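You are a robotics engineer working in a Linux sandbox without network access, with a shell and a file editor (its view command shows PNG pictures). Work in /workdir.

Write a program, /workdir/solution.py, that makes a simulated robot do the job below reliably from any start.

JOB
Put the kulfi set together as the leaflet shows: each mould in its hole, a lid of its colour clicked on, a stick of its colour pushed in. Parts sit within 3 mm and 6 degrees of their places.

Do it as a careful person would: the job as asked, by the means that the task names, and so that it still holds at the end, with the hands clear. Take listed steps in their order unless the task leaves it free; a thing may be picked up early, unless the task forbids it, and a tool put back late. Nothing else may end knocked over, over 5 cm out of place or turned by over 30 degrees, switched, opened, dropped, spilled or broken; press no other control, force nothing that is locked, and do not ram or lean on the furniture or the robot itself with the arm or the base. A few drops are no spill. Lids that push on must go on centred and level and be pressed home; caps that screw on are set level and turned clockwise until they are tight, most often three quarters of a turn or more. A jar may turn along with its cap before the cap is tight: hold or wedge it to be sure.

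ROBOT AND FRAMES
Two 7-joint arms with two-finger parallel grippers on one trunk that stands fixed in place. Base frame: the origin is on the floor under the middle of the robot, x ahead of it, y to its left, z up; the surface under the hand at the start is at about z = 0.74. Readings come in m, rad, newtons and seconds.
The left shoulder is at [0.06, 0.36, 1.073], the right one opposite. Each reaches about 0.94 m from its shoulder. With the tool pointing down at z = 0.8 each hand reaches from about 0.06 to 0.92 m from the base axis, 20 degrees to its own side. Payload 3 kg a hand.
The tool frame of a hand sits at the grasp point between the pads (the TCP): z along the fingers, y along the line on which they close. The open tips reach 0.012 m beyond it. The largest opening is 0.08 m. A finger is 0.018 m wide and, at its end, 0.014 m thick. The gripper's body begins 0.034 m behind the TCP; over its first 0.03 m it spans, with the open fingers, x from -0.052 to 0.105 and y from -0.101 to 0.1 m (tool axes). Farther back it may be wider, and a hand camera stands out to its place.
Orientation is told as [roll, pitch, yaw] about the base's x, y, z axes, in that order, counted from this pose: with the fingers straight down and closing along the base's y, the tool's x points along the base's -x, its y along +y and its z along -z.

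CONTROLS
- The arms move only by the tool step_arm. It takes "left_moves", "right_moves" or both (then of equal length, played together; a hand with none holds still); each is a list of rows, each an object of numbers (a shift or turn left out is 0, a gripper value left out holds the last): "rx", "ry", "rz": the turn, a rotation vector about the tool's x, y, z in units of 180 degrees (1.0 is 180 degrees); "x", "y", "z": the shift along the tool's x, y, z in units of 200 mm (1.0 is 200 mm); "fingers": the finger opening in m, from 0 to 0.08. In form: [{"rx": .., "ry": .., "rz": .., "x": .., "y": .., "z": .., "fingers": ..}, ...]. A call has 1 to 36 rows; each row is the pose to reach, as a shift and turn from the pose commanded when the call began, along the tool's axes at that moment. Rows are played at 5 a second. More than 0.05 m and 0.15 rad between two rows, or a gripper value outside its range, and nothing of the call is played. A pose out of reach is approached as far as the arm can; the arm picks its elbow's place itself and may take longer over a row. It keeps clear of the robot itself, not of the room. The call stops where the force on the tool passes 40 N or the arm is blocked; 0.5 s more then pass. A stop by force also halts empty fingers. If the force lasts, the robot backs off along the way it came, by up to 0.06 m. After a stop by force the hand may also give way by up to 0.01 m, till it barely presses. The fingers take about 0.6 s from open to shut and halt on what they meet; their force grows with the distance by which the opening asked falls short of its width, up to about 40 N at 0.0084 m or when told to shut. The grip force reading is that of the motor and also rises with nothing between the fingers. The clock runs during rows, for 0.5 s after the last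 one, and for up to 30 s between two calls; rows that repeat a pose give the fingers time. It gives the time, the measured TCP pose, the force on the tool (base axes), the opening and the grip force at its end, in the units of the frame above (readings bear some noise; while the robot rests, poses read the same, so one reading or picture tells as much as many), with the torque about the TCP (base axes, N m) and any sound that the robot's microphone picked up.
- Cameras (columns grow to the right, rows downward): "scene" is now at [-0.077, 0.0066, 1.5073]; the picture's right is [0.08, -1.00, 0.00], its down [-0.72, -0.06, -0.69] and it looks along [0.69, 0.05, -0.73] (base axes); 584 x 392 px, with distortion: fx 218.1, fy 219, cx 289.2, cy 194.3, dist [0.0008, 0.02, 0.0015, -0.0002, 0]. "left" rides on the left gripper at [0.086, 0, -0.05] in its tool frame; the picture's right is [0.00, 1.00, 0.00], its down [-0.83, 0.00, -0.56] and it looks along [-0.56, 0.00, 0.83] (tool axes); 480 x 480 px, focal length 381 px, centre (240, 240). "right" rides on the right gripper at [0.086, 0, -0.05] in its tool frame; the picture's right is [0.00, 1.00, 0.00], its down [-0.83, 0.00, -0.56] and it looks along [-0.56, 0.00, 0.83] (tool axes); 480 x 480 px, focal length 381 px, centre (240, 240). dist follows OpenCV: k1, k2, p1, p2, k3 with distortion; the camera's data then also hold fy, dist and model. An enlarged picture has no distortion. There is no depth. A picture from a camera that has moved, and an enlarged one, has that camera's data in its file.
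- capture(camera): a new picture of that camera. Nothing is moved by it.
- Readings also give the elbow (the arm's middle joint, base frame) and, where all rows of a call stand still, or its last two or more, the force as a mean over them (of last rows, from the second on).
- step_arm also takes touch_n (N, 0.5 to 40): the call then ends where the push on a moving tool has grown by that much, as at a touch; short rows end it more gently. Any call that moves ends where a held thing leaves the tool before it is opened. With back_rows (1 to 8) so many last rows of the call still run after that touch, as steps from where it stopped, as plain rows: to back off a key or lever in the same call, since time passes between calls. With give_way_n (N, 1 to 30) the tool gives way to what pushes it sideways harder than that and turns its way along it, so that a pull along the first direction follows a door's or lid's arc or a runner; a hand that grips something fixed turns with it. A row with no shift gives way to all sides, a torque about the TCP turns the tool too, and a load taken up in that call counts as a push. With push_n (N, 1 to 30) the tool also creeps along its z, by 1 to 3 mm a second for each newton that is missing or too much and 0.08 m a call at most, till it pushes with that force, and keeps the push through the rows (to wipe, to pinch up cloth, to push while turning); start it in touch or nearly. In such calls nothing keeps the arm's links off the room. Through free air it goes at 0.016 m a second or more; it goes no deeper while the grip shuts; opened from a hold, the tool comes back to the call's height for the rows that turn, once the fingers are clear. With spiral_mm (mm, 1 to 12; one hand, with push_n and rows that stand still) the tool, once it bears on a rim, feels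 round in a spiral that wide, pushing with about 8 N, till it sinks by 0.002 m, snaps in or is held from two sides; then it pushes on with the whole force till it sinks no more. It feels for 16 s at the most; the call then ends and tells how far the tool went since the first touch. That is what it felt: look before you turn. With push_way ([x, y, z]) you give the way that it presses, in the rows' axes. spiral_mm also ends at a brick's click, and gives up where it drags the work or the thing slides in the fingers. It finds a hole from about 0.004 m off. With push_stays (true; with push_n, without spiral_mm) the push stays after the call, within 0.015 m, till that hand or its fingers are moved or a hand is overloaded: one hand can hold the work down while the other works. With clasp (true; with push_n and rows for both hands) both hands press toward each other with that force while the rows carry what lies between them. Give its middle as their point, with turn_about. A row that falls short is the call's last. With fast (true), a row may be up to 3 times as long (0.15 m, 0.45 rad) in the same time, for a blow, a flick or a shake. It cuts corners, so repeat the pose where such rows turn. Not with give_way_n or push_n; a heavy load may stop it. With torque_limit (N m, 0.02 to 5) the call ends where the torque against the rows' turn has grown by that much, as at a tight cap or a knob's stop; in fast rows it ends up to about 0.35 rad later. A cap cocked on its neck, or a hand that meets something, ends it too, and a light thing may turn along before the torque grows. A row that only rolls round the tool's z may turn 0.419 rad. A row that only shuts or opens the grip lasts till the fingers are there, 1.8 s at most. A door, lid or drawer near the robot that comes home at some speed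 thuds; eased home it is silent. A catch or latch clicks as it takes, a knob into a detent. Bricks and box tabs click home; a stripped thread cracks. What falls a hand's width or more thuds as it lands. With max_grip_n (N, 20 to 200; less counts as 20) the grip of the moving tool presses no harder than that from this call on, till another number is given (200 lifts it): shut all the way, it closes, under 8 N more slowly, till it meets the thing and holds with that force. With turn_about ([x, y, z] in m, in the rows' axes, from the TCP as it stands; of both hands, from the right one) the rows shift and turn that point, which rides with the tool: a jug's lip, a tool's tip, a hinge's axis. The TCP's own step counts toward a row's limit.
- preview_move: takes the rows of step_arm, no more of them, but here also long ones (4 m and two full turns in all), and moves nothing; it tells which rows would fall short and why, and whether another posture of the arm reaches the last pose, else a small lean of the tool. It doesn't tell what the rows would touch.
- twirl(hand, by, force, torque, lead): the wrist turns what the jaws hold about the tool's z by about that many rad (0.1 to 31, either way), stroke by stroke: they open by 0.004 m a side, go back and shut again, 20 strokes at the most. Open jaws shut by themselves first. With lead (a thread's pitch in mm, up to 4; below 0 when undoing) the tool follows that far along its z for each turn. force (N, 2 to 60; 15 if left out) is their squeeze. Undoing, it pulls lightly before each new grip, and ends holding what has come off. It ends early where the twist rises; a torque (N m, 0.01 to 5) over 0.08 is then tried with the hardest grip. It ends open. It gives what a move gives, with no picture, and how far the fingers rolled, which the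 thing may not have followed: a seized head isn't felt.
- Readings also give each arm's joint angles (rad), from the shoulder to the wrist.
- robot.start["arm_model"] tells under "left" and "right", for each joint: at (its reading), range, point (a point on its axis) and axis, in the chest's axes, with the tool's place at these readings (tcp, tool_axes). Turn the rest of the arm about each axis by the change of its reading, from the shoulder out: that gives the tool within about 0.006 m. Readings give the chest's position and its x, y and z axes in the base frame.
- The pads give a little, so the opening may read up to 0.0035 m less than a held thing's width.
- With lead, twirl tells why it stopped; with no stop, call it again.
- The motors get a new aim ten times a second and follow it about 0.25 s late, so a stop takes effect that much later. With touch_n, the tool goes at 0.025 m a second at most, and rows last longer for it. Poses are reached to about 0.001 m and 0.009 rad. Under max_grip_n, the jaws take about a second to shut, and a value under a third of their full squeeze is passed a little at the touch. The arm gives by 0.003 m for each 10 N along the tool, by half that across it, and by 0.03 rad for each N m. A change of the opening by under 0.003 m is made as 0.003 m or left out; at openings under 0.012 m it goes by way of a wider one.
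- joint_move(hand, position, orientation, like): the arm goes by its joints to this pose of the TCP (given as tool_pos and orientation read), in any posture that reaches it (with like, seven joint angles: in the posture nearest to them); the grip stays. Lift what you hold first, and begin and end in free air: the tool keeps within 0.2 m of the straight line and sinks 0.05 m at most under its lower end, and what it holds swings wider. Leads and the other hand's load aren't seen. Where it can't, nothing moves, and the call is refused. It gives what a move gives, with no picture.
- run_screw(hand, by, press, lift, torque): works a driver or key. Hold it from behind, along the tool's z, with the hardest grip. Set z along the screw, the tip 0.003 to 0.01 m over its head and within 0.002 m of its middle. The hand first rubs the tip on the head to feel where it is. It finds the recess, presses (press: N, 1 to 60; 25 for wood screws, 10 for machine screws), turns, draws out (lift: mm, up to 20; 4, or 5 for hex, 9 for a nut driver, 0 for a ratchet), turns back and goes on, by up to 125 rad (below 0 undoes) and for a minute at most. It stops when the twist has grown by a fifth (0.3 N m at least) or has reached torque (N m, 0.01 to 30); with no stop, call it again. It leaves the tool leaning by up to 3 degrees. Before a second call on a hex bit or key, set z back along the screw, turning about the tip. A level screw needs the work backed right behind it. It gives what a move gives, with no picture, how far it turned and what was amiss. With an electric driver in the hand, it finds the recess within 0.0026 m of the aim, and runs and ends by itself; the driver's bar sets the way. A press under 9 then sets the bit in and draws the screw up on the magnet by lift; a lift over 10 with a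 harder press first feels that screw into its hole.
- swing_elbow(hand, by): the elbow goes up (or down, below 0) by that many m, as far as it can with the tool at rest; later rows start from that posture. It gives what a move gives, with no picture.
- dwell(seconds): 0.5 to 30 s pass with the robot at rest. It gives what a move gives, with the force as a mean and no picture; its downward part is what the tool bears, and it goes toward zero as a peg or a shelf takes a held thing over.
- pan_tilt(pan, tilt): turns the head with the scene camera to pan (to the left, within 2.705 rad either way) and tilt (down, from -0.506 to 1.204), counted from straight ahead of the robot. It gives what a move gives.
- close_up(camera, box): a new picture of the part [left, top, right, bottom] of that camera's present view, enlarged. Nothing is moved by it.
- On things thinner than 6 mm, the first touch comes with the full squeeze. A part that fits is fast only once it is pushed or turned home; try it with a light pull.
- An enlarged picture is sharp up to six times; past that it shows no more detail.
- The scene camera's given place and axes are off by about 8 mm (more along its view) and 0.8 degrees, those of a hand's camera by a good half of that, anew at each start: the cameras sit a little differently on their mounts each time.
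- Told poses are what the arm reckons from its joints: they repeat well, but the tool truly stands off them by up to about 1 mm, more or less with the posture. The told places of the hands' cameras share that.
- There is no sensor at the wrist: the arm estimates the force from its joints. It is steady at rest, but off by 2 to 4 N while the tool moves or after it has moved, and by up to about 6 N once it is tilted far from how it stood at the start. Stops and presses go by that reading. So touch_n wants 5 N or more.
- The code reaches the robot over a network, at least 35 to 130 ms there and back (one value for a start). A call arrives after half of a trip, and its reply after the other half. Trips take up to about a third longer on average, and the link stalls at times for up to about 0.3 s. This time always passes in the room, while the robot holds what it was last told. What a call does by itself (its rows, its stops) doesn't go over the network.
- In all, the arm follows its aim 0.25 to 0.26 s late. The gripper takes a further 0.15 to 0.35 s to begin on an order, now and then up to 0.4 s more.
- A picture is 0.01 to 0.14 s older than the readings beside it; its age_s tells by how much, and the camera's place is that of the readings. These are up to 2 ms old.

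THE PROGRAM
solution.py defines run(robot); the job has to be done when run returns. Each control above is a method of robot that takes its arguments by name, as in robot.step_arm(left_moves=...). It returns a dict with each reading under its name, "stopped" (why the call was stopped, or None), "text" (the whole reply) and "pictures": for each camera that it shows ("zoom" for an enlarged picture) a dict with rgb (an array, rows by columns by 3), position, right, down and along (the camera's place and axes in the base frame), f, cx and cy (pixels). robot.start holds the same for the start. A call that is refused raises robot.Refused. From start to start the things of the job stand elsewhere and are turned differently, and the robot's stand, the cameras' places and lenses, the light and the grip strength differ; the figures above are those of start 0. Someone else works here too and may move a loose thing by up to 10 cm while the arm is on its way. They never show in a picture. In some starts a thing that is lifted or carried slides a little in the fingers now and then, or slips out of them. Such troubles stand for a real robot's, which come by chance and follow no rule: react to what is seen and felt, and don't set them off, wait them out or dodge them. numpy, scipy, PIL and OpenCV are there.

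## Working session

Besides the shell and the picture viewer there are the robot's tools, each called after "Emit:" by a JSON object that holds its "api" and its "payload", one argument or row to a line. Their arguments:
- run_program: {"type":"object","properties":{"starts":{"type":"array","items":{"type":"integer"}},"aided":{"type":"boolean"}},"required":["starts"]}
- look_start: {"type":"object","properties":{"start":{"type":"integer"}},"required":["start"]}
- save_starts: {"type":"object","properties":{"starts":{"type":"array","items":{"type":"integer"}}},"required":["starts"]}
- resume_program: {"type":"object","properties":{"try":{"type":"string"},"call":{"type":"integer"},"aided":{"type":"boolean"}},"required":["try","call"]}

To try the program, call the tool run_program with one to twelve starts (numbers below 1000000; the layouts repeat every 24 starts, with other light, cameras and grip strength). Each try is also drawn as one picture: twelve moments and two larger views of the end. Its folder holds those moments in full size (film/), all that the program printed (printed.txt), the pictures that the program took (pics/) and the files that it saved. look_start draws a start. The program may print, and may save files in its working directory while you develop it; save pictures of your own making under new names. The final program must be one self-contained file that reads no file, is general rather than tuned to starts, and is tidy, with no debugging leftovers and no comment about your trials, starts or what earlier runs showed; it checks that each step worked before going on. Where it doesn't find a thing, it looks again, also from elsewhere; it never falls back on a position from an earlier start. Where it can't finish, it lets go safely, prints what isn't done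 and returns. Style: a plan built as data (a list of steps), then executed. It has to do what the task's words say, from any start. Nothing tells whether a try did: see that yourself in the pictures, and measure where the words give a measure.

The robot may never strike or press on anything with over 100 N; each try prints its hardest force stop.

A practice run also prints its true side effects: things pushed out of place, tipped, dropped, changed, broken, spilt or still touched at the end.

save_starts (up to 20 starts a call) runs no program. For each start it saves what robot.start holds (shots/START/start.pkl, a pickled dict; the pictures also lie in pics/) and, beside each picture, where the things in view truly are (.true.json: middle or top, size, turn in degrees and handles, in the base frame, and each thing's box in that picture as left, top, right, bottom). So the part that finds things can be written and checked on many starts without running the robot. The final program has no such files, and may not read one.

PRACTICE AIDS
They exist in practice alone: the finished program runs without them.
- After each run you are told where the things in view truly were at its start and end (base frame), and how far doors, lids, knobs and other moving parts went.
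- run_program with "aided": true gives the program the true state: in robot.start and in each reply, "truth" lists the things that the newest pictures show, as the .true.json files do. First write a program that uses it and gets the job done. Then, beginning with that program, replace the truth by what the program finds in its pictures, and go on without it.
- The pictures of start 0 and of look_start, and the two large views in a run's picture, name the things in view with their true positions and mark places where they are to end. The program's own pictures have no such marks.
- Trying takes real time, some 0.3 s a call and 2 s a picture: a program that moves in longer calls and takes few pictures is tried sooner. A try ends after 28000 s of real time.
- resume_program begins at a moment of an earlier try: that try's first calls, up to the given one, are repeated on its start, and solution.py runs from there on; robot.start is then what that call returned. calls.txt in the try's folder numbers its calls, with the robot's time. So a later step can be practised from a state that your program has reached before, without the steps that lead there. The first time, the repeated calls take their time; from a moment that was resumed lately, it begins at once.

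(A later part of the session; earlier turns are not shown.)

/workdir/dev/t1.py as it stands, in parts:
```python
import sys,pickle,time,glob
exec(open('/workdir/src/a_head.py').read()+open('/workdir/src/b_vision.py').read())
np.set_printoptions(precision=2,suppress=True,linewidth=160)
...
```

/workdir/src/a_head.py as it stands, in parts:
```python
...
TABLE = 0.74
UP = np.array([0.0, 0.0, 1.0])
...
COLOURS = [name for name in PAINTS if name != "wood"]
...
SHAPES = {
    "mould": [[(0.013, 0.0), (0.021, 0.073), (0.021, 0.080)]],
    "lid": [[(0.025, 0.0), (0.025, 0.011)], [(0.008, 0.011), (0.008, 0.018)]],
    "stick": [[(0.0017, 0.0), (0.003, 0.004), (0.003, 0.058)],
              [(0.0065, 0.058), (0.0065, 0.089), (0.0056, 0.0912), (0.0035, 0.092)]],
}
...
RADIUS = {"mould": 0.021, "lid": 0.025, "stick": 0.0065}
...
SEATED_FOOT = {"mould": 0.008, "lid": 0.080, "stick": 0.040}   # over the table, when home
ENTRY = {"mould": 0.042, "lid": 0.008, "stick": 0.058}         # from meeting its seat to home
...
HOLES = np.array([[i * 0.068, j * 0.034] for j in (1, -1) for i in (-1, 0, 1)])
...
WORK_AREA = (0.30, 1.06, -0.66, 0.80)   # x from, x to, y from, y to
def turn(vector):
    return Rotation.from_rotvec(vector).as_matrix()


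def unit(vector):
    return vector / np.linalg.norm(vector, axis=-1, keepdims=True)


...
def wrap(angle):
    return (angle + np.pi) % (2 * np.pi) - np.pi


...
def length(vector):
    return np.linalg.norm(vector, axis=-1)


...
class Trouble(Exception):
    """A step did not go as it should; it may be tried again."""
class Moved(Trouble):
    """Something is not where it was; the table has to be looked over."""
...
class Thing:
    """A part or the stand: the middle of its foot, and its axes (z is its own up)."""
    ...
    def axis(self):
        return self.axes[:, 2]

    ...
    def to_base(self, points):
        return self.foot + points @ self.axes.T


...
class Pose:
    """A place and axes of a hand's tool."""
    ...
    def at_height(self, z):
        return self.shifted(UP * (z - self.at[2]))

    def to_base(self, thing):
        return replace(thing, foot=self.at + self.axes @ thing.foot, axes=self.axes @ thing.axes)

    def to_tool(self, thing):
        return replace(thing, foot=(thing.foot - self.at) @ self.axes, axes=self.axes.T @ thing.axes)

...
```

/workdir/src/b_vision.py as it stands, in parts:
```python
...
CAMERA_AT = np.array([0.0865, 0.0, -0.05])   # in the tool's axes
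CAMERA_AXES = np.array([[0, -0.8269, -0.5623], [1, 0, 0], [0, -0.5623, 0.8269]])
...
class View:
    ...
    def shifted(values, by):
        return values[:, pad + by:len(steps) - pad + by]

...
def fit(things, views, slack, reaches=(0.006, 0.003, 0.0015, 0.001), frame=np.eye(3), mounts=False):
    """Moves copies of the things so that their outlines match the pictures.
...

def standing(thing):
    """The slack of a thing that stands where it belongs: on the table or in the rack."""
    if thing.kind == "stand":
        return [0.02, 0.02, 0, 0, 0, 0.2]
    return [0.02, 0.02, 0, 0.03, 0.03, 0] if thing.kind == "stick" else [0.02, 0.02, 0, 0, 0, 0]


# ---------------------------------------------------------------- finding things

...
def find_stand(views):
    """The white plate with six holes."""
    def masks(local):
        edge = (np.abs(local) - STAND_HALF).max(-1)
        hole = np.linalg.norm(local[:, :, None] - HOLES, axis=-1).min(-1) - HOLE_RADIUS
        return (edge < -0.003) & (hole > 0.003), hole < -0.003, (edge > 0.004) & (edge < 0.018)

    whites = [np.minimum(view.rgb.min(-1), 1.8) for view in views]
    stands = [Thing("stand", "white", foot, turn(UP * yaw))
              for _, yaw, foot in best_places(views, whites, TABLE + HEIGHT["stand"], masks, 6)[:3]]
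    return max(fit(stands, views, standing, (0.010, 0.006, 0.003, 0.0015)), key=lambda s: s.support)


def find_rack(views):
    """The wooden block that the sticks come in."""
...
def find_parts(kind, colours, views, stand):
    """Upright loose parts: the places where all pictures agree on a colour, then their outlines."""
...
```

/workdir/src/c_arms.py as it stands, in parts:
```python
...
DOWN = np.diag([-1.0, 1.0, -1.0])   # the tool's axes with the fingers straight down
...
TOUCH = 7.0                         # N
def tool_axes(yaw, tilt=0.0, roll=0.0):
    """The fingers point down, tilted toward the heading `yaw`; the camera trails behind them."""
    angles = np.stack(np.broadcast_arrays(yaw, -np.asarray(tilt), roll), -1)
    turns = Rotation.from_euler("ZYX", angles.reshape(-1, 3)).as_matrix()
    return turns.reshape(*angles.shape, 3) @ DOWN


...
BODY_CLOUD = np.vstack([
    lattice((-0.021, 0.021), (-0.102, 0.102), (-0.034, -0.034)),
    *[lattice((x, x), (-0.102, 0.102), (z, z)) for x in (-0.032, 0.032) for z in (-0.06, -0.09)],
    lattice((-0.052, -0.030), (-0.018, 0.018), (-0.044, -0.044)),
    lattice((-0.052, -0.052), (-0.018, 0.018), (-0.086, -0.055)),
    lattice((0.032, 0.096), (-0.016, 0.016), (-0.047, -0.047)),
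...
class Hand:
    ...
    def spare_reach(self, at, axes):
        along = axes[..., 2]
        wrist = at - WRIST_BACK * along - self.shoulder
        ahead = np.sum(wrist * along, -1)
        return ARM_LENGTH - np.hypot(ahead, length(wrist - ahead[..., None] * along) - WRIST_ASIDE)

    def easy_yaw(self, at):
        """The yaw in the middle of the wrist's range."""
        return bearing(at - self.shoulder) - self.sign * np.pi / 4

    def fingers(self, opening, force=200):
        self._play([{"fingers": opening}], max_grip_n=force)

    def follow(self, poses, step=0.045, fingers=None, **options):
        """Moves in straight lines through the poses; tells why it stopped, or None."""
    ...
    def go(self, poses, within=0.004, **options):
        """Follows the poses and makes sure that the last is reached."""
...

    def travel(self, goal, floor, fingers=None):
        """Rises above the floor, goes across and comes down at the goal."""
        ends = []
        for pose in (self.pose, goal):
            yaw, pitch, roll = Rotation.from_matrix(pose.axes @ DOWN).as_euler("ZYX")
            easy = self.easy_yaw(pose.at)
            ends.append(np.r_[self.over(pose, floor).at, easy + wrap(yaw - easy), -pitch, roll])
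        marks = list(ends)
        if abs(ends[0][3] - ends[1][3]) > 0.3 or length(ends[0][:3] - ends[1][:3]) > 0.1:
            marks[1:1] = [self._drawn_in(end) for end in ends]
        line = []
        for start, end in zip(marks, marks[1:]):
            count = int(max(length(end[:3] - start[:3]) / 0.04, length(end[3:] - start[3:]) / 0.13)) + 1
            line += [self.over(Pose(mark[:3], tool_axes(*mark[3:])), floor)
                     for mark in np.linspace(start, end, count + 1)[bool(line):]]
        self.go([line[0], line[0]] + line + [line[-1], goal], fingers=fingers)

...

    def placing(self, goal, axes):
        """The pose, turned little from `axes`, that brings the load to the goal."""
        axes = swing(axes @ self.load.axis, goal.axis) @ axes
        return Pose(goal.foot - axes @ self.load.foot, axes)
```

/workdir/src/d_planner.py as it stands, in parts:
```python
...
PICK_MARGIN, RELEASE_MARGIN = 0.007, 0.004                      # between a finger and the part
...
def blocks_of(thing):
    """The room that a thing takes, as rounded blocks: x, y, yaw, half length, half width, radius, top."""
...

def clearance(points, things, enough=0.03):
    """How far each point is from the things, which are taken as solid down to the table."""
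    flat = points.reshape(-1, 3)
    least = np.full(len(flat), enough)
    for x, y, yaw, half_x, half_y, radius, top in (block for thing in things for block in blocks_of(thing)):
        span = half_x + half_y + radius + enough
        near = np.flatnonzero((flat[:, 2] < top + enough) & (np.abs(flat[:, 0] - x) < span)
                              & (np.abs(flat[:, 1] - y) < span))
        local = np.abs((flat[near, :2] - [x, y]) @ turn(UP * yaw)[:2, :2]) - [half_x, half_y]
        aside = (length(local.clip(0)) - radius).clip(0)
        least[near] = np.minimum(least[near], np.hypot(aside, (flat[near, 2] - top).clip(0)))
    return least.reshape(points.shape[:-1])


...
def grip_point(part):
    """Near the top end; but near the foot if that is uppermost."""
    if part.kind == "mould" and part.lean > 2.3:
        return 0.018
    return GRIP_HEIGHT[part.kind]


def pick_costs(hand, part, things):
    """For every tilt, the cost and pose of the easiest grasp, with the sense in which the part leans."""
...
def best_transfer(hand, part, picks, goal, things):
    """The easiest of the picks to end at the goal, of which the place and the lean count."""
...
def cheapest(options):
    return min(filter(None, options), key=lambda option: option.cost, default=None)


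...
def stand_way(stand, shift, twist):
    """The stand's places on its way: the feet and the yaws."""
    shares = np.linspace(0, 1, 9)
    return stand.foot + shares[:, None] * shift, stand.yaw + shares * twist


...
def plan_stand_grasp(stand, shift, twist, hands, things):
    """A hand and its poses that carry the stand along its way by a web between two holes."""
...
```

```bash
cd /workdir && python - <<'EOF'
p='src/c_arms.py'; s=open(p).read()
a=s.index('    def travel(self'); b=s.index('    def placing(self')
s=s[:a]+'''    def travel(self, goal, things, fingers=None):
        """Rises above the things, goes across and comes down at the goal."""
        floor = floor_over(things)
        ends, turning = [], []
        for pose in (self.pose, goal):
            yaw, pitch, roll = Rotation.from_matrix(pose.axes @ DOWN).as_euler("ZYX")
            at, easy = self.over(pose, floor).at, self.easy_yaw(pose.at)
            out = (at - self.shoulder) * [1, 1, 0]
            ends.append(np.r_[at, easy + wrap(yaw - easy), -pitch, roll])
            turning.append(np.r_[at - unit(out) * max(0, length(out) - 0.73), ends[-1][3], 0, 0])
        for marks in (ends, [ends[0], *turning, ends[1]]):   # straight, or by where it turns freely
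            line = []
            for start, end in zip(marks, marks[1:]):
                count = int(max(length(end[:3] - start[:3]) / 0.04, length(end[3:] - start[3:]) / 0.13)) + 1
                line += [self.over(Pose(mark[:3], tool_axes(*mark[3:])), floor)
                         for mark in np.linspace(start, end, count + 1)[bool(line):]]
            at, axes = np.array([pose.at for pose in line]), np.array([pose.axes for pose in line])
            room = clearance(at[:, None] + BODY_CLOUD @ np.swapaxes(axes, 1, 2), things).min(1)
            ease = np.minimum(self.spare_reach(at, axes), room)
            if ease.min() > min(0.02, ease[0], ease[-1]) - 0.002:
                break
        self.go([line[0]] + line + [line[-1], goal], fingers=fingers)

'''+s[b:]
open(p,'w').write(s)
p='src/d_planner.py'; s=open(p).read()
s=s.replace('''def clearance(points''','''def floor_over(things):
    """A height at which a hand passes over all but the leaflet."""
    tops = [block[-1] for thing in things if thing.kind != "leaflet" for block in blocks_of(thing)]
    return max(tops, default=TABLE + 0.1) + 0.02


def clearance(points''')
open(p,'w').write(s)
p='src/b_vision.py'; s=open(p).read()
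a=s.index('def standing(thing)'); b=s.index('# ---------------------------------------------------------------- finding things')
s=s[:a]+'''def resting(thing):
    """The slack of a thing at rest: standing on the table or in the rack, or else fallen."""
    if thing.kind == "stand":
        return [0.02, 0.02, 0, 0, 0, 0.2]
    if thing.lean > 0.1:
        return [0.02, 0.02, 0.0005, 0.02, 0.02, 0.3]
    return [0.02, 0.02, 0, 0.03, 0.03, 0] if thing.kind == "stick" else [0.02, 0.02, 0, 0, 0, 0]


'''+s[b:]
s=s.replace('views, standing','views, resting')
open(p,'w').write(s)
EOF
sed -i 's/standing/resting/g' dev/t1.py dev/t2.py dev/t3.py
cat > src/e_job.py <<'EOF'
# ---------------------------------------------------------------- the job

SURVEY = [(0.46, 0.00, 0), (0.60, 0.10, 10), (0.62, 0.32, 0), (0.50, 0.50, -10), (0.44, 0.26, 0)]
# Views round one part: yaw and tilt (degrees), how far to miss it (ahead, left), the tool's height.
ROUND_VIEWS = [(-70, 0, -0.03, 0, 0.15), (-30, -20, 0, 0.04, 0.16), (0, 12, -0.05, -0.03, 0.15),
               (35, -20, 0.02, -0.03, 0.19), (70, 0, 0, 0.03, 0.14), (0, 0, -0.06, 0, 0.21)]
SURE = {"stand": 0.45, "mould": 0.30, "lid": 0.45, "stick": 0.35}   # support that shows a thing is there
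GRIP_FORCE = {"mould": 28, "lid": 200, "stick": 200}
PRESS_FORCE = {"mould": 10, "lid": 26, "stick": 14}
LOOK_HEIGHT = {"mould": 0.107, "lid": 0.075, "stick": 0.107}        # of a held part over its seat


class Job:
    def __init__(self, robot):
        self.hands = [Hand(robot, "left"), Hand(robot, "right")]
        self.stand = self.rack = self.leaflet = None
        self.colours = []   # of the holes, in the order of HOLES
        self.parts = {}     # those that no hand holds, by kind and colour
        self.home = set()
        self.spots = np.zeros((0, 3))   # places on the table where a part may be put down

    # ------------------------------------------------------------ what is known

    def things(self, but=None):
        things = [self.stand, self.rack, self.leaflet, *self.parts.values()]
        return [thing for thing in things if thing and thing.key != but]

    def loose(self):
        return [part for key, part in self.parts.items() if key not in self.home]

    def seat(self, key):
        kind, colour = key
        foot = self.stand.to_base(np.r_[HOLES[self.colours.index(colour)], SEATED_FOOT[kind]])
        return Thing(kind, colour, foot, sunk=0.0 if kind == "lid" else ENTRY[kind])

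    def set_stand(self, stand):
        self.stand = stand
        self.parts.update({key: self.seat(key) for key in self.home})

    # ------------------------------------------------------------ looking

    def park(self, hand):
        rest = Pose(np.array([0.36, 0.55 * hand.sign, 1.12]), DOWN)
        if length(hand.pose.at - rest.at) > 0.02:
            hand.travel(rest, self.things())

    def travel(self, hand, goal, fingers=None):
        self.park(self.hands[hand is self.hands[0]])
        hand.travel(goal, self.things(), fingers)

    def survey(self, ahead=0.0):
        """Pictures of the whole table."""
        views = []
        for hand, (x, y, yaw) in itertools.product(self.hands, SURVEY):
            axes = tool_axes(np.radians(yaw) * hand.sign, np.radians(-14))
            camera = np.array([x + ahead, 0.02 + y * hand.sign, 1.21])
            self.travel(hand, Pose(camera - axes @ CAMERA_AT, axes))
            views.append(hand.look())
        return views

    def look_round(self, hand, point):
        """Close pictures of a point from several sides."""
        views = []
        for yaw, tilt, ahead, left, height in ROUND_VIEWS:
            axes = tool_axes(np.radians(yaw), np.radians(tilt))
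            sight, camera = axes @ CAMERA_AXES[:, 2], axes @ CAMERA_AT
            at = point + turn(UP * np.radians(yaw)) @ [ahead, left, 0] - camera
            at += sight * (TABLE + height - at[2]) / sight[2]
            pose = hand.over(Pose(at, axes), floor_over(self.things()))
            if hand.spare_reach(pose.at, axes) > 0.01:
                self.travel(hand, pose)
                views.append(hand.look())
        return views

    def learn_table(self):
        """Finds everything, calibrates the hand cameras on it and reads the leaflet."""
        far = self.survey(np.random.uniform(-0.03, 0.03) if self.stand else 0.0)
        self.stand = find_stand(far)
        parts = [part for kind in ("mould", "lid") for part in find_parts(kind, COLOURS, far, self.stand).values()]
        if not parts:
            raise Trouble("no parts in sight")
        close = []
        for hand in self.hands:
            nearest = min(parts, key=lambda part: length(part.foot - [0.62, 0.27 * hand.sign, TABLE]))
            close.append(self.look_round(hand, nearest.middle))
        views = far + close[0] + close[1]
        things = fit([self.stand] + parts, views, resting, (0.012, 0.008, 0.005, 0.003, 0.0015, 0.001), mounts=True)
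        for own in close:
            fit(things, own, resting, (0.003, 0.0015, 0.001, 0.001), mounts=True)

        self.stand, self.rack = find_stand(far), find_rack(far)
        if self.stand.axes[0, 1] < 0:   # the leaflet's top row goes to the far side
            self.stand.axes = turn(UP * np.pi) @ self.stand.axes
        self.parts = {part.key: part for kind in SHAPES
                      for part in find_parts(kind, COLOURS, far, self.stand).values() if part.support > 0.6 * SURE[kind]}
        readings = [reading for reading in map(read_leaflet, views) if reading]
        if not readings or any(colours != readings[0][0] for colours, _ in readings):
            raise Trouble("the leaflet could not be read")
        self.colours, self.leaflet = readings[0]
        if self.stand.support < SURE["stand"] or len(self.parts) < len(SHAPES) * len(COLOURS):
            raise Trouble("not all of the set was found")
        hull = cv2.convexHull(np.float32([thing.foot[:2] for thing in self.things()]))
        self.spots = np.array([(x, y, TABLE) for x in np.arange(*WORK_AREA[:2], 0.02)
                               for y in np.arange(*WORK_AREA[2:], 0.02)
                               if cv2.pointPolygonTest(hull, (x, y), True) > -0.01])

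    def find_again(self):
        """Looks the table over for what has been moved."""
        views = self.survey()
        stand = fit([self.stand], views, resting)[0]
        if stand.support < SURE["stand"]:
            stand = find_stand(views)
            if stand.axes[:, 0] @ self.stand.axes[:, 0] < 0:
                stand.axes = turn(UP * np.pi) @ stand.axes
        self.set_stand(stand)
        for kind in SHAPES:
            loose = [part for part in self.loose() if part.kind == kind]
            found = find_parts(kind, [part.colour for part in loose], views, stand)
            for part in fit(loose, views, resting) if loose else []:
                self.parts[part.key] = max(part, found.get(part.colour, part), key=lambda p: p.support)

    def sight(self, hand, thing):
        """A new picture, and the thing as it shows there."""
        view = hand.look()
        seen = fit([thing], [view], resting)[0]
        if seen.support < SURE[thing.kind]:
            raise Moved(f"the {thing.name} is not where it was")
        return view, seen

    def measure_load(self, hand, view):
        """Measures how the part sits in the fingers; tells how far its foot is from where it was."""
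        before = hand.held
        held = fit([before], [view], [0.004, 0.002, 0.004, 0.03, 0.15, 0], frame=hand.pose.axes)[0]
        if held.support < SURE[held.kind]:
            raise Trouble(f"the {held.name} is not in the fingers as it was")
        hand.load = hand.pose.to_tool(held)
        return length(held.foot - before.foot)

    # ------------------------------------------------------------ handling

    def backed(self, hand, pose, height):
        """The pose drawn back along the fingers, from where the camera sees its place."""
        height = max(height, hand.over(pose, floor_over(self.things())).at[2] - pose.at[2])
        return pose.shifted(pose.axes[:, 2] * height / pose.axes[2, 2])

    def pick(self, part, transfer):
        hand, grasp = transfer.hand, transfer.grasp
        width = 2 * RADIUS[part.kind]
        self.travel(hand, self.backed(hand, grasp, 0.09), width + 2 * PICK_MARGIN)
        over = blocks_of(part)[0][-1] + 0.028
        for height in (over, grasp.at[2], None):
            view, seen = self.sight(hand, part)
            grasp = grasp.shifted((seen.at(grip_point(part)) - part.at(grip_point(part))) * [1, 1, 0])
            part = self.parts[part.key] = seen
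            if height is not None:
                if length((grasp.at - hand.pose.at)[:2]) > 0.008:
                    hand.go([grasp.at_height(hand.pose.at[2])])
                hand.go([grasp.at_height(height)], touch_n=TOUCH)
        if length(grasp.at - hand.pose.at) > 0.001:
            hand.go([grasp], touch_n=TOUCH)
        hand.fingers(0.0, GRIP_FORCE[part.kind])
        if abs(hand.gap - width + 0.001) > 0.0035:
            raise Moved(f"the fingers did not close on the {part.name}")
        load = hand.pose.to_tool(replace(self.parts.pop(part.key), sunk=0.0))
        load.foot[1] -= load.at(grip_point(part))[1]
        hand.load = load
        hand.go([hand.over(hand.pose, floor_over(self.things()))], step=0.025)
        self.measure_load(hand, hand.look())

    def release(self, hand):
        part = hand.held
        hand.fingers(2 * (RADIUS[part.kind] + RELEASE_MARGIN))
        hand.load = None
        self.parts[part.key] = part
        hand.go([hand.over(hand.pose, floor_over(self.things()))], step=0.025)

    def put_down(self, transfer):
        """Sets the load down on the table."""
        hand, goal = transfer.hand, transfer.goal
        self.travel(hand, self.backed(hand, hand.placing(goal, transfer.goal_axes), 0.09))
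        self.measure_load(hand, hand.look())
        pose = hand.placing(goal, transfer.goal_axes)
        hand.go([pose.at_height(hand.pose.at[2])])
        hand.follow([pose.shifted(-0.006 * UP)], touch_n=TOUCH)
        if hand.pose.at[2] - pose.at[2] > 0.004:
            raise Moved(f"something is under the {goal.name}")
        self.release(hand)
        self.parts[goal.key] = self.sight(hand, goal)[1]

    def measure_seat(self, key, view):
        """Where the part has to go, from the stand and from the part that takes it."""
        stand = fit([self.stand], [view], resting)[0]
        if stand.support < SURE["stand"]:
            raise Moved("the stand is not where it was")
        self.set_stand(stand)
        seat, kinds = self.seat(key), list(SHAPES)
        if key[0] != kinds[0]:
            below = self.seat((kinds[kinds.index(key[0]) - 1], key[1]))
            below = fit([below], [view], [0.002, 0.002, 0, 0, 0, 0], (0.003, 0.0015, 0.001))[0]
            if below.support < SURE[below.kind]:
                raise Moved(f"the {below.name} is not in its place")
            seat.foot[:2] = below.foot[:2]
        return seat

    def insert(self, transfer):
        """Lines the load up with its seat, lowers it in and presses it home."""
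        hand, key = transfer.hand, transfer.goal.key
        kind = key[0]
        look = self.backed(hand, hand.placing(self.seat(key), transfer.goal_axes), LOOK_HEIGHT[kind])
        if kind == "stick":   # so that it does not show against its own lid
            across = look.axes[:, 1]
            look = look.shifted(0.035 * across * np.sign(across @ (hand.shoulder - look.at)))
        for _ in range(4):
            self.travel(hand, look)
            view = hand.look()
            self.measure_load(hand, view)
            seat = self.measure_seat(key, view)
            pose = hand.placing(seat, transfer.goal_axes)
            above = pose.at_height(hand.pose.at[2])
            hand.go([above, above, pose.shifted(UP * (ENTRY[kind] + 0.008))], within=0.0005, step=0.02)
            hand.look()
            stopped = hand.follow([pose.shifted(-0.006 * UP)], step=0.01, touch_n=TOUCH)
            if stopped and abs(hand.held.foot[2] - seat.foot[2]) < 0.004:
                break
        else:
            raise Trouble(f"the {seat.name} does not go in")
        hand.follow([hand.pose.shifted(-0.03 * UP)], step=0.0015, touch_n=PRESS_FORCE[kind])
        if kind == "lid" and "snap" not in hand.heard:
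            raise Trouble(f"the {seat.name} did not click")
        self.release(hand)
        self.home.add(key)
        self.parts[key] = seat

    # ------------------------------------------------------------ the steps

    def transfer(self, part, goal, things=None):
        things = self.things(but=part.key) if things is None else things
        return cheapest(best_transfer(hand, part, pick_costs(hand, part, things), goal, things) for hand in self.hands)

    def detour(self, part, future=()):
        """The easiest transfer to a free spot of the table from which the part's seat is in easy reach."""
        things = self.things(but=part.key)
        room = clearance(self.spots, things + list(future), 0.13)
        spans = np.array([length((self.spots - hand.shoulder)[:, :2]) for hand in self.hands])
        picks = [pick_costs(hand, part, things) for hand in self.hands]
        options = []
        for hand, span, own in zip(self.hands, spans, picks):
            merit = room - 0.05 * length(self.spots - part.foot) - 0.3 * (spans.max(0) - 0.76).clip(0)
            merit[(span > 0.77) | (room < RADIUS[part.kind] + 0.025)] = -np.inf
            for _ in range(4 if own else 0):
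                spot = self.spots[merit.argmax()]
                if np.isfinite(merit.max()):
                    goal = Thing(part.kind, part.colour, spot)
                    there = best_transfer(hand, part, own, goal, things)
                    onward = there and self.transfer(goal, self.seat(part.key), things + list(future))
                    if onward:
                        options.append(replace(there, cost=there.cost + onward.cost + 1))
                merit[length(self.spots - spot) < 0.07] = -np.inf
        return cheapest(options)

    def move_aside(self, part, future=()):
        transfer = self.detour(part, future)
        if not transfer:
            raise Trouble(f"found no way to move the {part.name} aside")
        self.pick(part, transfer)
        self.put_down(transfer)

    def draw_stand_near(self):
        """Brings the stand to where both hands reach its holes, if they do not already."""
        fixtures = [self.rack, self.leaflet] + [part for part in self.loose() if part.kind == "stick"]
        for _ in range(len(self.parts)):
            others = [part for part in self.loose() if part.kind != "stick"]
            shift, twist, blocking = plan_stand(self.stand, self.hands, fixtures, others)
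            if not blocking:
                break
            way = [replace(self.stand, foot=foot, axes=turn(UP * yaw))
                   for foot, yaw in zip(*stand_way(self.stand, shift, twist))]
            self.move_aside(blocking[0], way[2::2])
        if length(shift) + abs(twist) < 1e-6:
            return
        things = self.things(but=self.stand.key)
        hand, poses = plan_stand_grasp(self.stand, shift, twist, self.hands, things)
        self.travel(hand, self.backed(hand, poses[0], 0.10), 0.054)
        grasp = poses[0]
        for height in (0.03, 0.0):
            stand = self.sight(hand, self.stand)[1]
            correction = turn(UP * wrap(stand.yaw - self.stand.yaw))
            grasp = Pose(stand.foot + correction @ (grasp.at - self.stand.foot), correction @ grasp.axes)
            self.stand = stand
            hand.go([grasp.at_height(hand.pose.at[2])])
            hand.go([grasp.shifted(UP * height)], touch_n=TOUCH)
        hand.fingers(0.0)
        if not 0.029 < hand.gap < 0.040:
            raise Moved("the fingers did not close on the stand")
        held = hand.pose.to_tool(self.stand)
        hand.go([pose.shifted(0.004 * UP) for pose in [hand.pose] + poses[1:]], step=0.015)
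        hand.follow([hand.pose.shifted(-0.012 * UP)], step=0.003, touch_n=TOUCH)
        stand = hand.pose.to_base(held)
        self.stand = replace(stand, foot=np.r_[stand.foot[:2], TABLE], axes=turn(UP * stand.yaw))
        hand.fingers(0.054)
        hand.go([hand.pose.shifted(0.1 * UP)], step=0.025)
        self.stand = self.sight(hand, self.stand)[1]
        if self.stand.axes[0, 1] < 0:
            self.stand.axes = turn(UP * np.pi) @ self.stand.axes

    def clear_stand(self):
        """Moves away the lids that the filled stand would keep the hands from."""
        moulds = [self.seat(("mould", colour)) for colour in self.colours]
        for lid in [part for part in self.loose() if part.kind == "lid"]:
            things = [thing for thing in self.things(but=lid.key) if thing.kind != "mould"] + moulds
            costs = [pick[0] for hand in self.hands for pick in pick_costs(hand, lid, things)]
            if min(costs, default=np.inf) > 2.0 and length(lid.foot - self.stand.foot) < 0.25:
                self.move_aside(lid, moulds)

    def assemble(self, kind, colour):
        key = kind, colour
        for _ in range(4):
            part = self.parts[key]
            direct = self.transfer(part, self.seat(key))
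            detour = self.detour(part) if not direct or direct.cost > 2.0 else None
            transfer = cheapest([direct, detour])
            if not transfer:
                break
            self.pick(part, transfer)
            if transfer is direct:
                return self.insert(transfer)
            self.put_down(transfer)
        raise Trouble(f"found no way to bring the {colour} {kind} to its seat")


EOF
cat > src/f_run.py <<'EOF'
# ---------------------------------------------------------------- the plan

@dataclass
class Step:
    text: str
    action: callable
    arguments: tuple = ()


FIRST_STEP = Step("find the set and read the leaflet", Job.learn_table)


def make_plan(colours):
    """The leaflet's steps: moulds, lids, sticks; of each the far row, then the near one, from the right."""
    order = colours[2::-1] + colours[:2:-1]
    return [Step("draw the stand into reach", Job.draw_stand_near),
            Step("clear the lids away from the stand", Job.clear_stand),
            *[Step(f"fit the {colour} {kind}", Job.assemble, (kind, colour)) for kind in SHAPES for colour in order]]


def carry_out(job, step):
    for _ in range(3):
        try:
            step.action(job, *step.arguments)
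            return True
        except Trouble as trouble:
            print(f"{step.text}: {trouble}")
            if any(hand.load for hand in job.hands):
                return False
            if step is not FIRST_STEP:
                job.find_again()
    return False


def run(robot):
    job = Job(robot)
    if carry_out(job, FIRST_STEP):
        for step in make_plan(job.colours):
            if not carry_out(job, step):
                print("not done:", step.text)
                return
    for hand in job.hands:
        job.park(hand)
EOF
cat > dev/tail.py <<'EOF'


# ================= dev logging (not in the final program)
import pickle, time, sys
np.set_printoptions(precision=1, suppress=True, linewidth=200)
_T = {}; _S = dict(clock=0, pic=0, depth=0); _VIEWS = []
def _log(*a): print(f"[{_S['clock']:.0f}s p{_S['pic']}]", *a)
def _true(thing):
    return _T.get("kulfi stand" if thing.kind == "stand" else thing.name)
def _err(thing):
    t = _true(thing)
    return "" if t is None else f"err{(thing.middle - t['centre']) * 1e3}"
class _Robot:
    def __init__(s, r): s.r = r; s.start = r.start; s.Refused = r.Refused
    def __getattr__(s, name):
        def call(**kw):
            o = getattr(s.r, name)(**kw)
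            if 'clock' in o: _S['clock'] = o['clock']
            if name == 'capture':
                _S['pic'] += 1; _T.clear()
                for t in o.get('truth') or []: _T[t['name']] = t
            if name == 'step_arm':
                side = 'left' if 'left_moves' in kw else 'right'
                if (o['stopped'] or o.get('heard')):
                    st = (o['stopped'] or '')
                    st = 'touch' if 'as much as was asked' in st else st
                    _log('   stop', st, kw.get('touch_n'), 'heard', o.get('heard'), 'z %.4f' % o[side + '_tool_pos'][2], 'F', o[side + '_contact_force'], 'gap', o[side + '_finger_gap'])
            return o
        return call
def _wrap(cls, name, before=None, after=None):
    f = getattr(cls, name)
    def g(*a, **k):
        if before: before(*a, **k)
        r = f(*a, **k)
        if after: after(r, *a, **k)
        return r
    setattr(cls, name, g)
def _ang(axes):
    y, p, r = Rotation.from_matrix(axes @ DOWN).as_euler('ZYX', degrees=True); return f"yaw {y:.0f} tilt {-p:.0f}"
_wrap(Job, 'pick', before=lambda j, part, t: _log('PICK', part.name, t.hand.side, 'cost %.2f' % t.cost, 'at', part.foot * 1e3, 'lean %.0f' % np.degrees(part.lean), _ang(t.grasp.axes), '->', t.goal.foot * 1e3, _ang(t.goal_axes)))
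_wrap(Job, 'sight', after=lambda r, j, hand, thing: _log('   sight', thing.name, 'sup %.2f' % r[1].support, 'shift', (r[1].foot - thing.foot) * 1e3, _err(r[1])))
_wrap(Job, 'measure_load', after=lambda r, j, hand, view: _log('   load sup %.2f' % hand.load.support, 'moved %.1f' % (r * 1e3), 'foot', hand.load.foot * 1e3, 'axis', np.degrees(hand.load.axis[:2]), _err(hand.held)))
_wrap(Job, 'measure_seat', after=lambda r, j, key, view: _log('   seat: stand sup %.2f' % j.stand.support, _err(j.stand), 'off', (r.foot - j.seat(key).foot) * 1e3))
_wrap(Job, 'find_again', before=lambda j: _log('FIND AGAIN'), after=lambda r, j: _log('   found', [(t.name, round(t.support, 2)) for t in j.things() if t.support < 0.5]))
_plan_stand = plan_stand
def plan_stand(*a):
    r = _plan_stand(*a); _log('STAND', a[0].foot * 1e3, '%.0f' % np.degrees(a[0].yaw), 'shift', r[0] * 1e3, 'twist %.0f' % np.degrees(r[1]), [p.name for p in r[2]]); return r
_look = Hand.look
def _look2(hand):
    v = _look(hand); _VIEWS.append(dict(n=_S['pic'], side=hand.side, gap=hand.gap, mount=hand.mount.copy(), load=hand.load and vars(hand.load).copy(), truth=dict(_T), things=[vars(t).copy() for t in _S['job'].things()])); return v
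Hand.look = _look2
_make_plan = make_plan
def make_plan(colours):
    j = _S['job']
    _log('LEARNT', colours, [(h.mount * 1e3).round(1).tolist() for h in j.hands]); _log('   sup', [round(float(t.support), 2) for t in j.things()])
    pickle.dump([vars(t) for t in j.things()], open('things.pkl', 'wb'))
    return _make_plan(colours)
_wrap(Job, '__init__', after=lambda r, j, robot: _S.update(job=j))
_run = run
def run(robot):
    t0 = time.process_time()
    try:
        _run(_Robot(robot))
    finally:
        pickle.dump(_VIEWS, open('views.pkl', 'wb')); _log('END cpu %.0f' % (time.process_time() - t0), 'home', len(_S['job'].home))
EOF
cat > dev/build.sh <<'EOF'
#!/bin/bash
cd /workdir
cat src/[a-z]_*.py > solution.py
if [ "$1" = dev ]; then cat dev/tail.py >> solution.py; fi
python -m py_compile solution.py && wc -l solution.py
EOF
chmod +x dev/build.sh; dev/build.sh dev; python -m pyflakes solution.py 2>/dev/null | head; ls runs/008_start0/pics | head -5
```

```text
1394 solution.py
000_left.json
000_left.png
000_right.json
000_right.png
000_scene.json
```

Emit:
{"api": "run_program", "payload": {
  "starts": [0],
  "aided": true
}}

```text
start 0: the program ran to its end; ended at 680 s after 438 calls; force stops 0; side effects: none; picture: runs/009_start0/film.png
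truly, at the start (base frame, m): kulfi stand middle [0.727, 0.124, 0.765], turned 165.0 degrees; red mould middle [0.816, 0.291, 0.78], turned -116.0 degrees; red stick middle [0.501, 0.108, 0.791], turned -86.0 degrees; yellow mould middle [0.625, 0.464, 0.78], turned -18.0 degrees; yellow stick middle [0.49, 0.242, 0.791], turned -86.0 degrees; green mould middle [0.551, 0.481, 0.78], turned -22.0 degrees; green stick middle [0.504, 0.063, 0.791], turned -86.0 degrees; blue mould middle [0.726, 0.268, 0.78], turned 44.0 degrees; blue stick middle [0.497, 0.153, 0.791], turned -86.0 degrees; pink mould middle [0.567, 0.326, 0.78], turned 30.0 degrees; pink stick middle [0.508, 0.018, 0.791], turned -86.0 degrees; purple mould middle [0.779, 0.382, 0.78], turned -51.0 degrees; purple stick middle [0.494, 0.197, 0.791], turned -86.0 degrees; red lid middle [0.65, -0.173, 0.749], turned -175.0 degrees; yellow lid middle [0.502, -0.179, 0.749], turned -103.0 degrees; green lid middle [0.781, -0.273, 0.749], turned 92.0 degrees
truly, at the end (base frame, m): kulfi stand middle [0.666, 0.067, 0.765], turned 126.0 degrees; red mould middle [0.653, 0.144, 0.788], turned -136.0 degrees; red stick middle [0.652, 0.143, 0.826], turned -84.0 degrees; yellow mould middle [0.694, 0.087, 0.788], turned -58.0 degrees; yellow stick middle [0.694, 0.087, 0.826], turned -96.0 degrees; green mould middle [0.736, 0.031, 0.788], turned -56.0 degrees; green stick middle [0.736, 0.032, 0.826], turned -75.0 degrees; blue mould middle [0.597, 0.103, 0.788], turned -6.0 degrees; blue stick middle [0.597, 0.103, 0.826], turned -86.0 degrees; pink mould middle [0.637, 0.047, 0.788], turned 0.0 degrees; pink stick middle [0.638, 0.047, 0.826], turned -76.0 degrees; purple mould middle [0.678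, -0.009, 0.788], turned -116.0 degrees; red lid middle [0.653, 0.144, 0.829], turned -145.0 degrees; yellow lid middle [0.694, 0.087, 0.829], turned -91.0 degrees; green lid middle [0.736, 0.031, 0.829], turned 123.0 degrees; blue lid middle [0.597, 0.103, 0.829], turned -27.0 degrees
z 0.8567 F [-0.8, 0.0, 2.1] gap 0.0118
[584s p127] PICK purple stick right cost 0.65 at [493.4 197.8 745. ] lean 1 yaw 100 tilt -0 -> [675.3  -6.  780. ] yaw 70 tilt -0
[594s p128]    sight purple stick sup 0.84 shift [-1.9 -1.1  0. ] err[-0.5 -1.8 -0. ]
[597s p129]    sight purple stick sup 0.90 shift [0.3 0.3 0. ] err[-0.4 -1.6 -0. ]
[599s p130]    sight purple stick sup 0.81 shift [ 0.1 -0.3 -0. ] err[-0.4 -1.5 -0. ]
[602s p131]    load sup 0.70 moved 7.5 foot [-3.4 -0.4 82.9] axis [2.  0.2] err[-0.1 -0.4  2.3]
[605s p132]    load sup 0.92 moved 3.7 foot [-1.3 -0.3 85.9] axis [0.7 0.1] err[ 0.1 -2.1  0.7]
[605s p132]    seat: stand sup 0.62 err[-0.5 -1.7 -0. ] off [-0.3 -1.6  0. ]
[612s p133]    stop touch 7.0 heard None z 0.8659 F [-0.4, -1.7, -0.9] gap 0.0119
[615s p133]    stop touch 14 heard None z 0.8657 F [1.5, 0.1, -0.5] gap 0.0119
[617s p133] PICK pink stick left cost 0.65 at [508.   17.7 745. ] lean 2 yaw -80 tilt -0 -> [637.9  45.5 780. ] yaw -70 tilt -0
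[627s p134]    sight pink stick sup 0.85 shift [-3.2  0.2  0. ] err[-0.5  0.1  0. ]
[630s p135]    sight pink stick sup 0.90 shift [0. 0. 0.] err[-0.7  0.1 -0. ]
[632s p136]    sight pink stick sup 0.93 shift [0.1 0.6 0. ] err[-0.6  0.2 -0. ]
[635s p137]    load sup 0.91 moved 2.8 foot [ 0.8  0.6 76.7] axis [-1.3 -0.5] err[-1.1 -0.9 -1.2]
[638s p138]    load sup 0.91 moved 0.2 foot [ 0.7  0.5 76.9] axis [-1.4 -0.5] err[-0.2 -0.8 -0.6]
[638s p138]    seat: stand sup 0.47 err[-1.2  0.1 -0. ] off [-1.  -0.2  0. ]
[645s p139]    stop touch 7.0 heard None z 0.8559 F [-1.8, -0.2, 0.6] gap 0.0121
[647s p139]    stop touch 14 heard None z 0.8560 F [-1.2, 0.0, 1.1] gap 0.0121
[649s p139] PICK blue stick left cost 0.65 at [497.6 152.4 745. ] lean 1 yaw -70 tilt -0 -> [597.5 102.5 780. ] yaw -70 tilt -0
[652s p140]    sight blue stick sup 0.86 shift [-3.6 -0.9  0. ] err[-0.4  0.1 -0. ]
[655s p141]    sight blue stick sup 0.90 shift [ 0.2 -0.2  0. ] err[-0.4  0.1 -0. ]
[657s p142]    sight blue stick sup 0.92 shift [-0.2  0.3 -0. ] err[-0.3 -0.1 -0. ]
[661s p143]    load sup 0.91 moved 2.2 foot [ 1.4  0.7 76.4] axis [-0.9 -0.6] err[-0.7 -0.3 -0.5]
[663s p144]    load sup 0.91 moved 1.0 foot [ 0.8  0.6 77.2] axis [-1.2 -0.6] err[-0.2 -0.8 -1.4]
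[663s p144]    seat: stand sup 0.55 err[-3.   2.3 -0. ] off [ 0.  -1.7  0. ]
[671s p145]    stop touch 7.0 heard None z 0.8562 F [-0.3, -0.7, 2.8] gap 0.012
[673s p145]    stop touch 14 heard None z 0.8561 F [0.6, -1.4, 2.3] gap 0.012
[680s p145] END cpu 32 home 18
```

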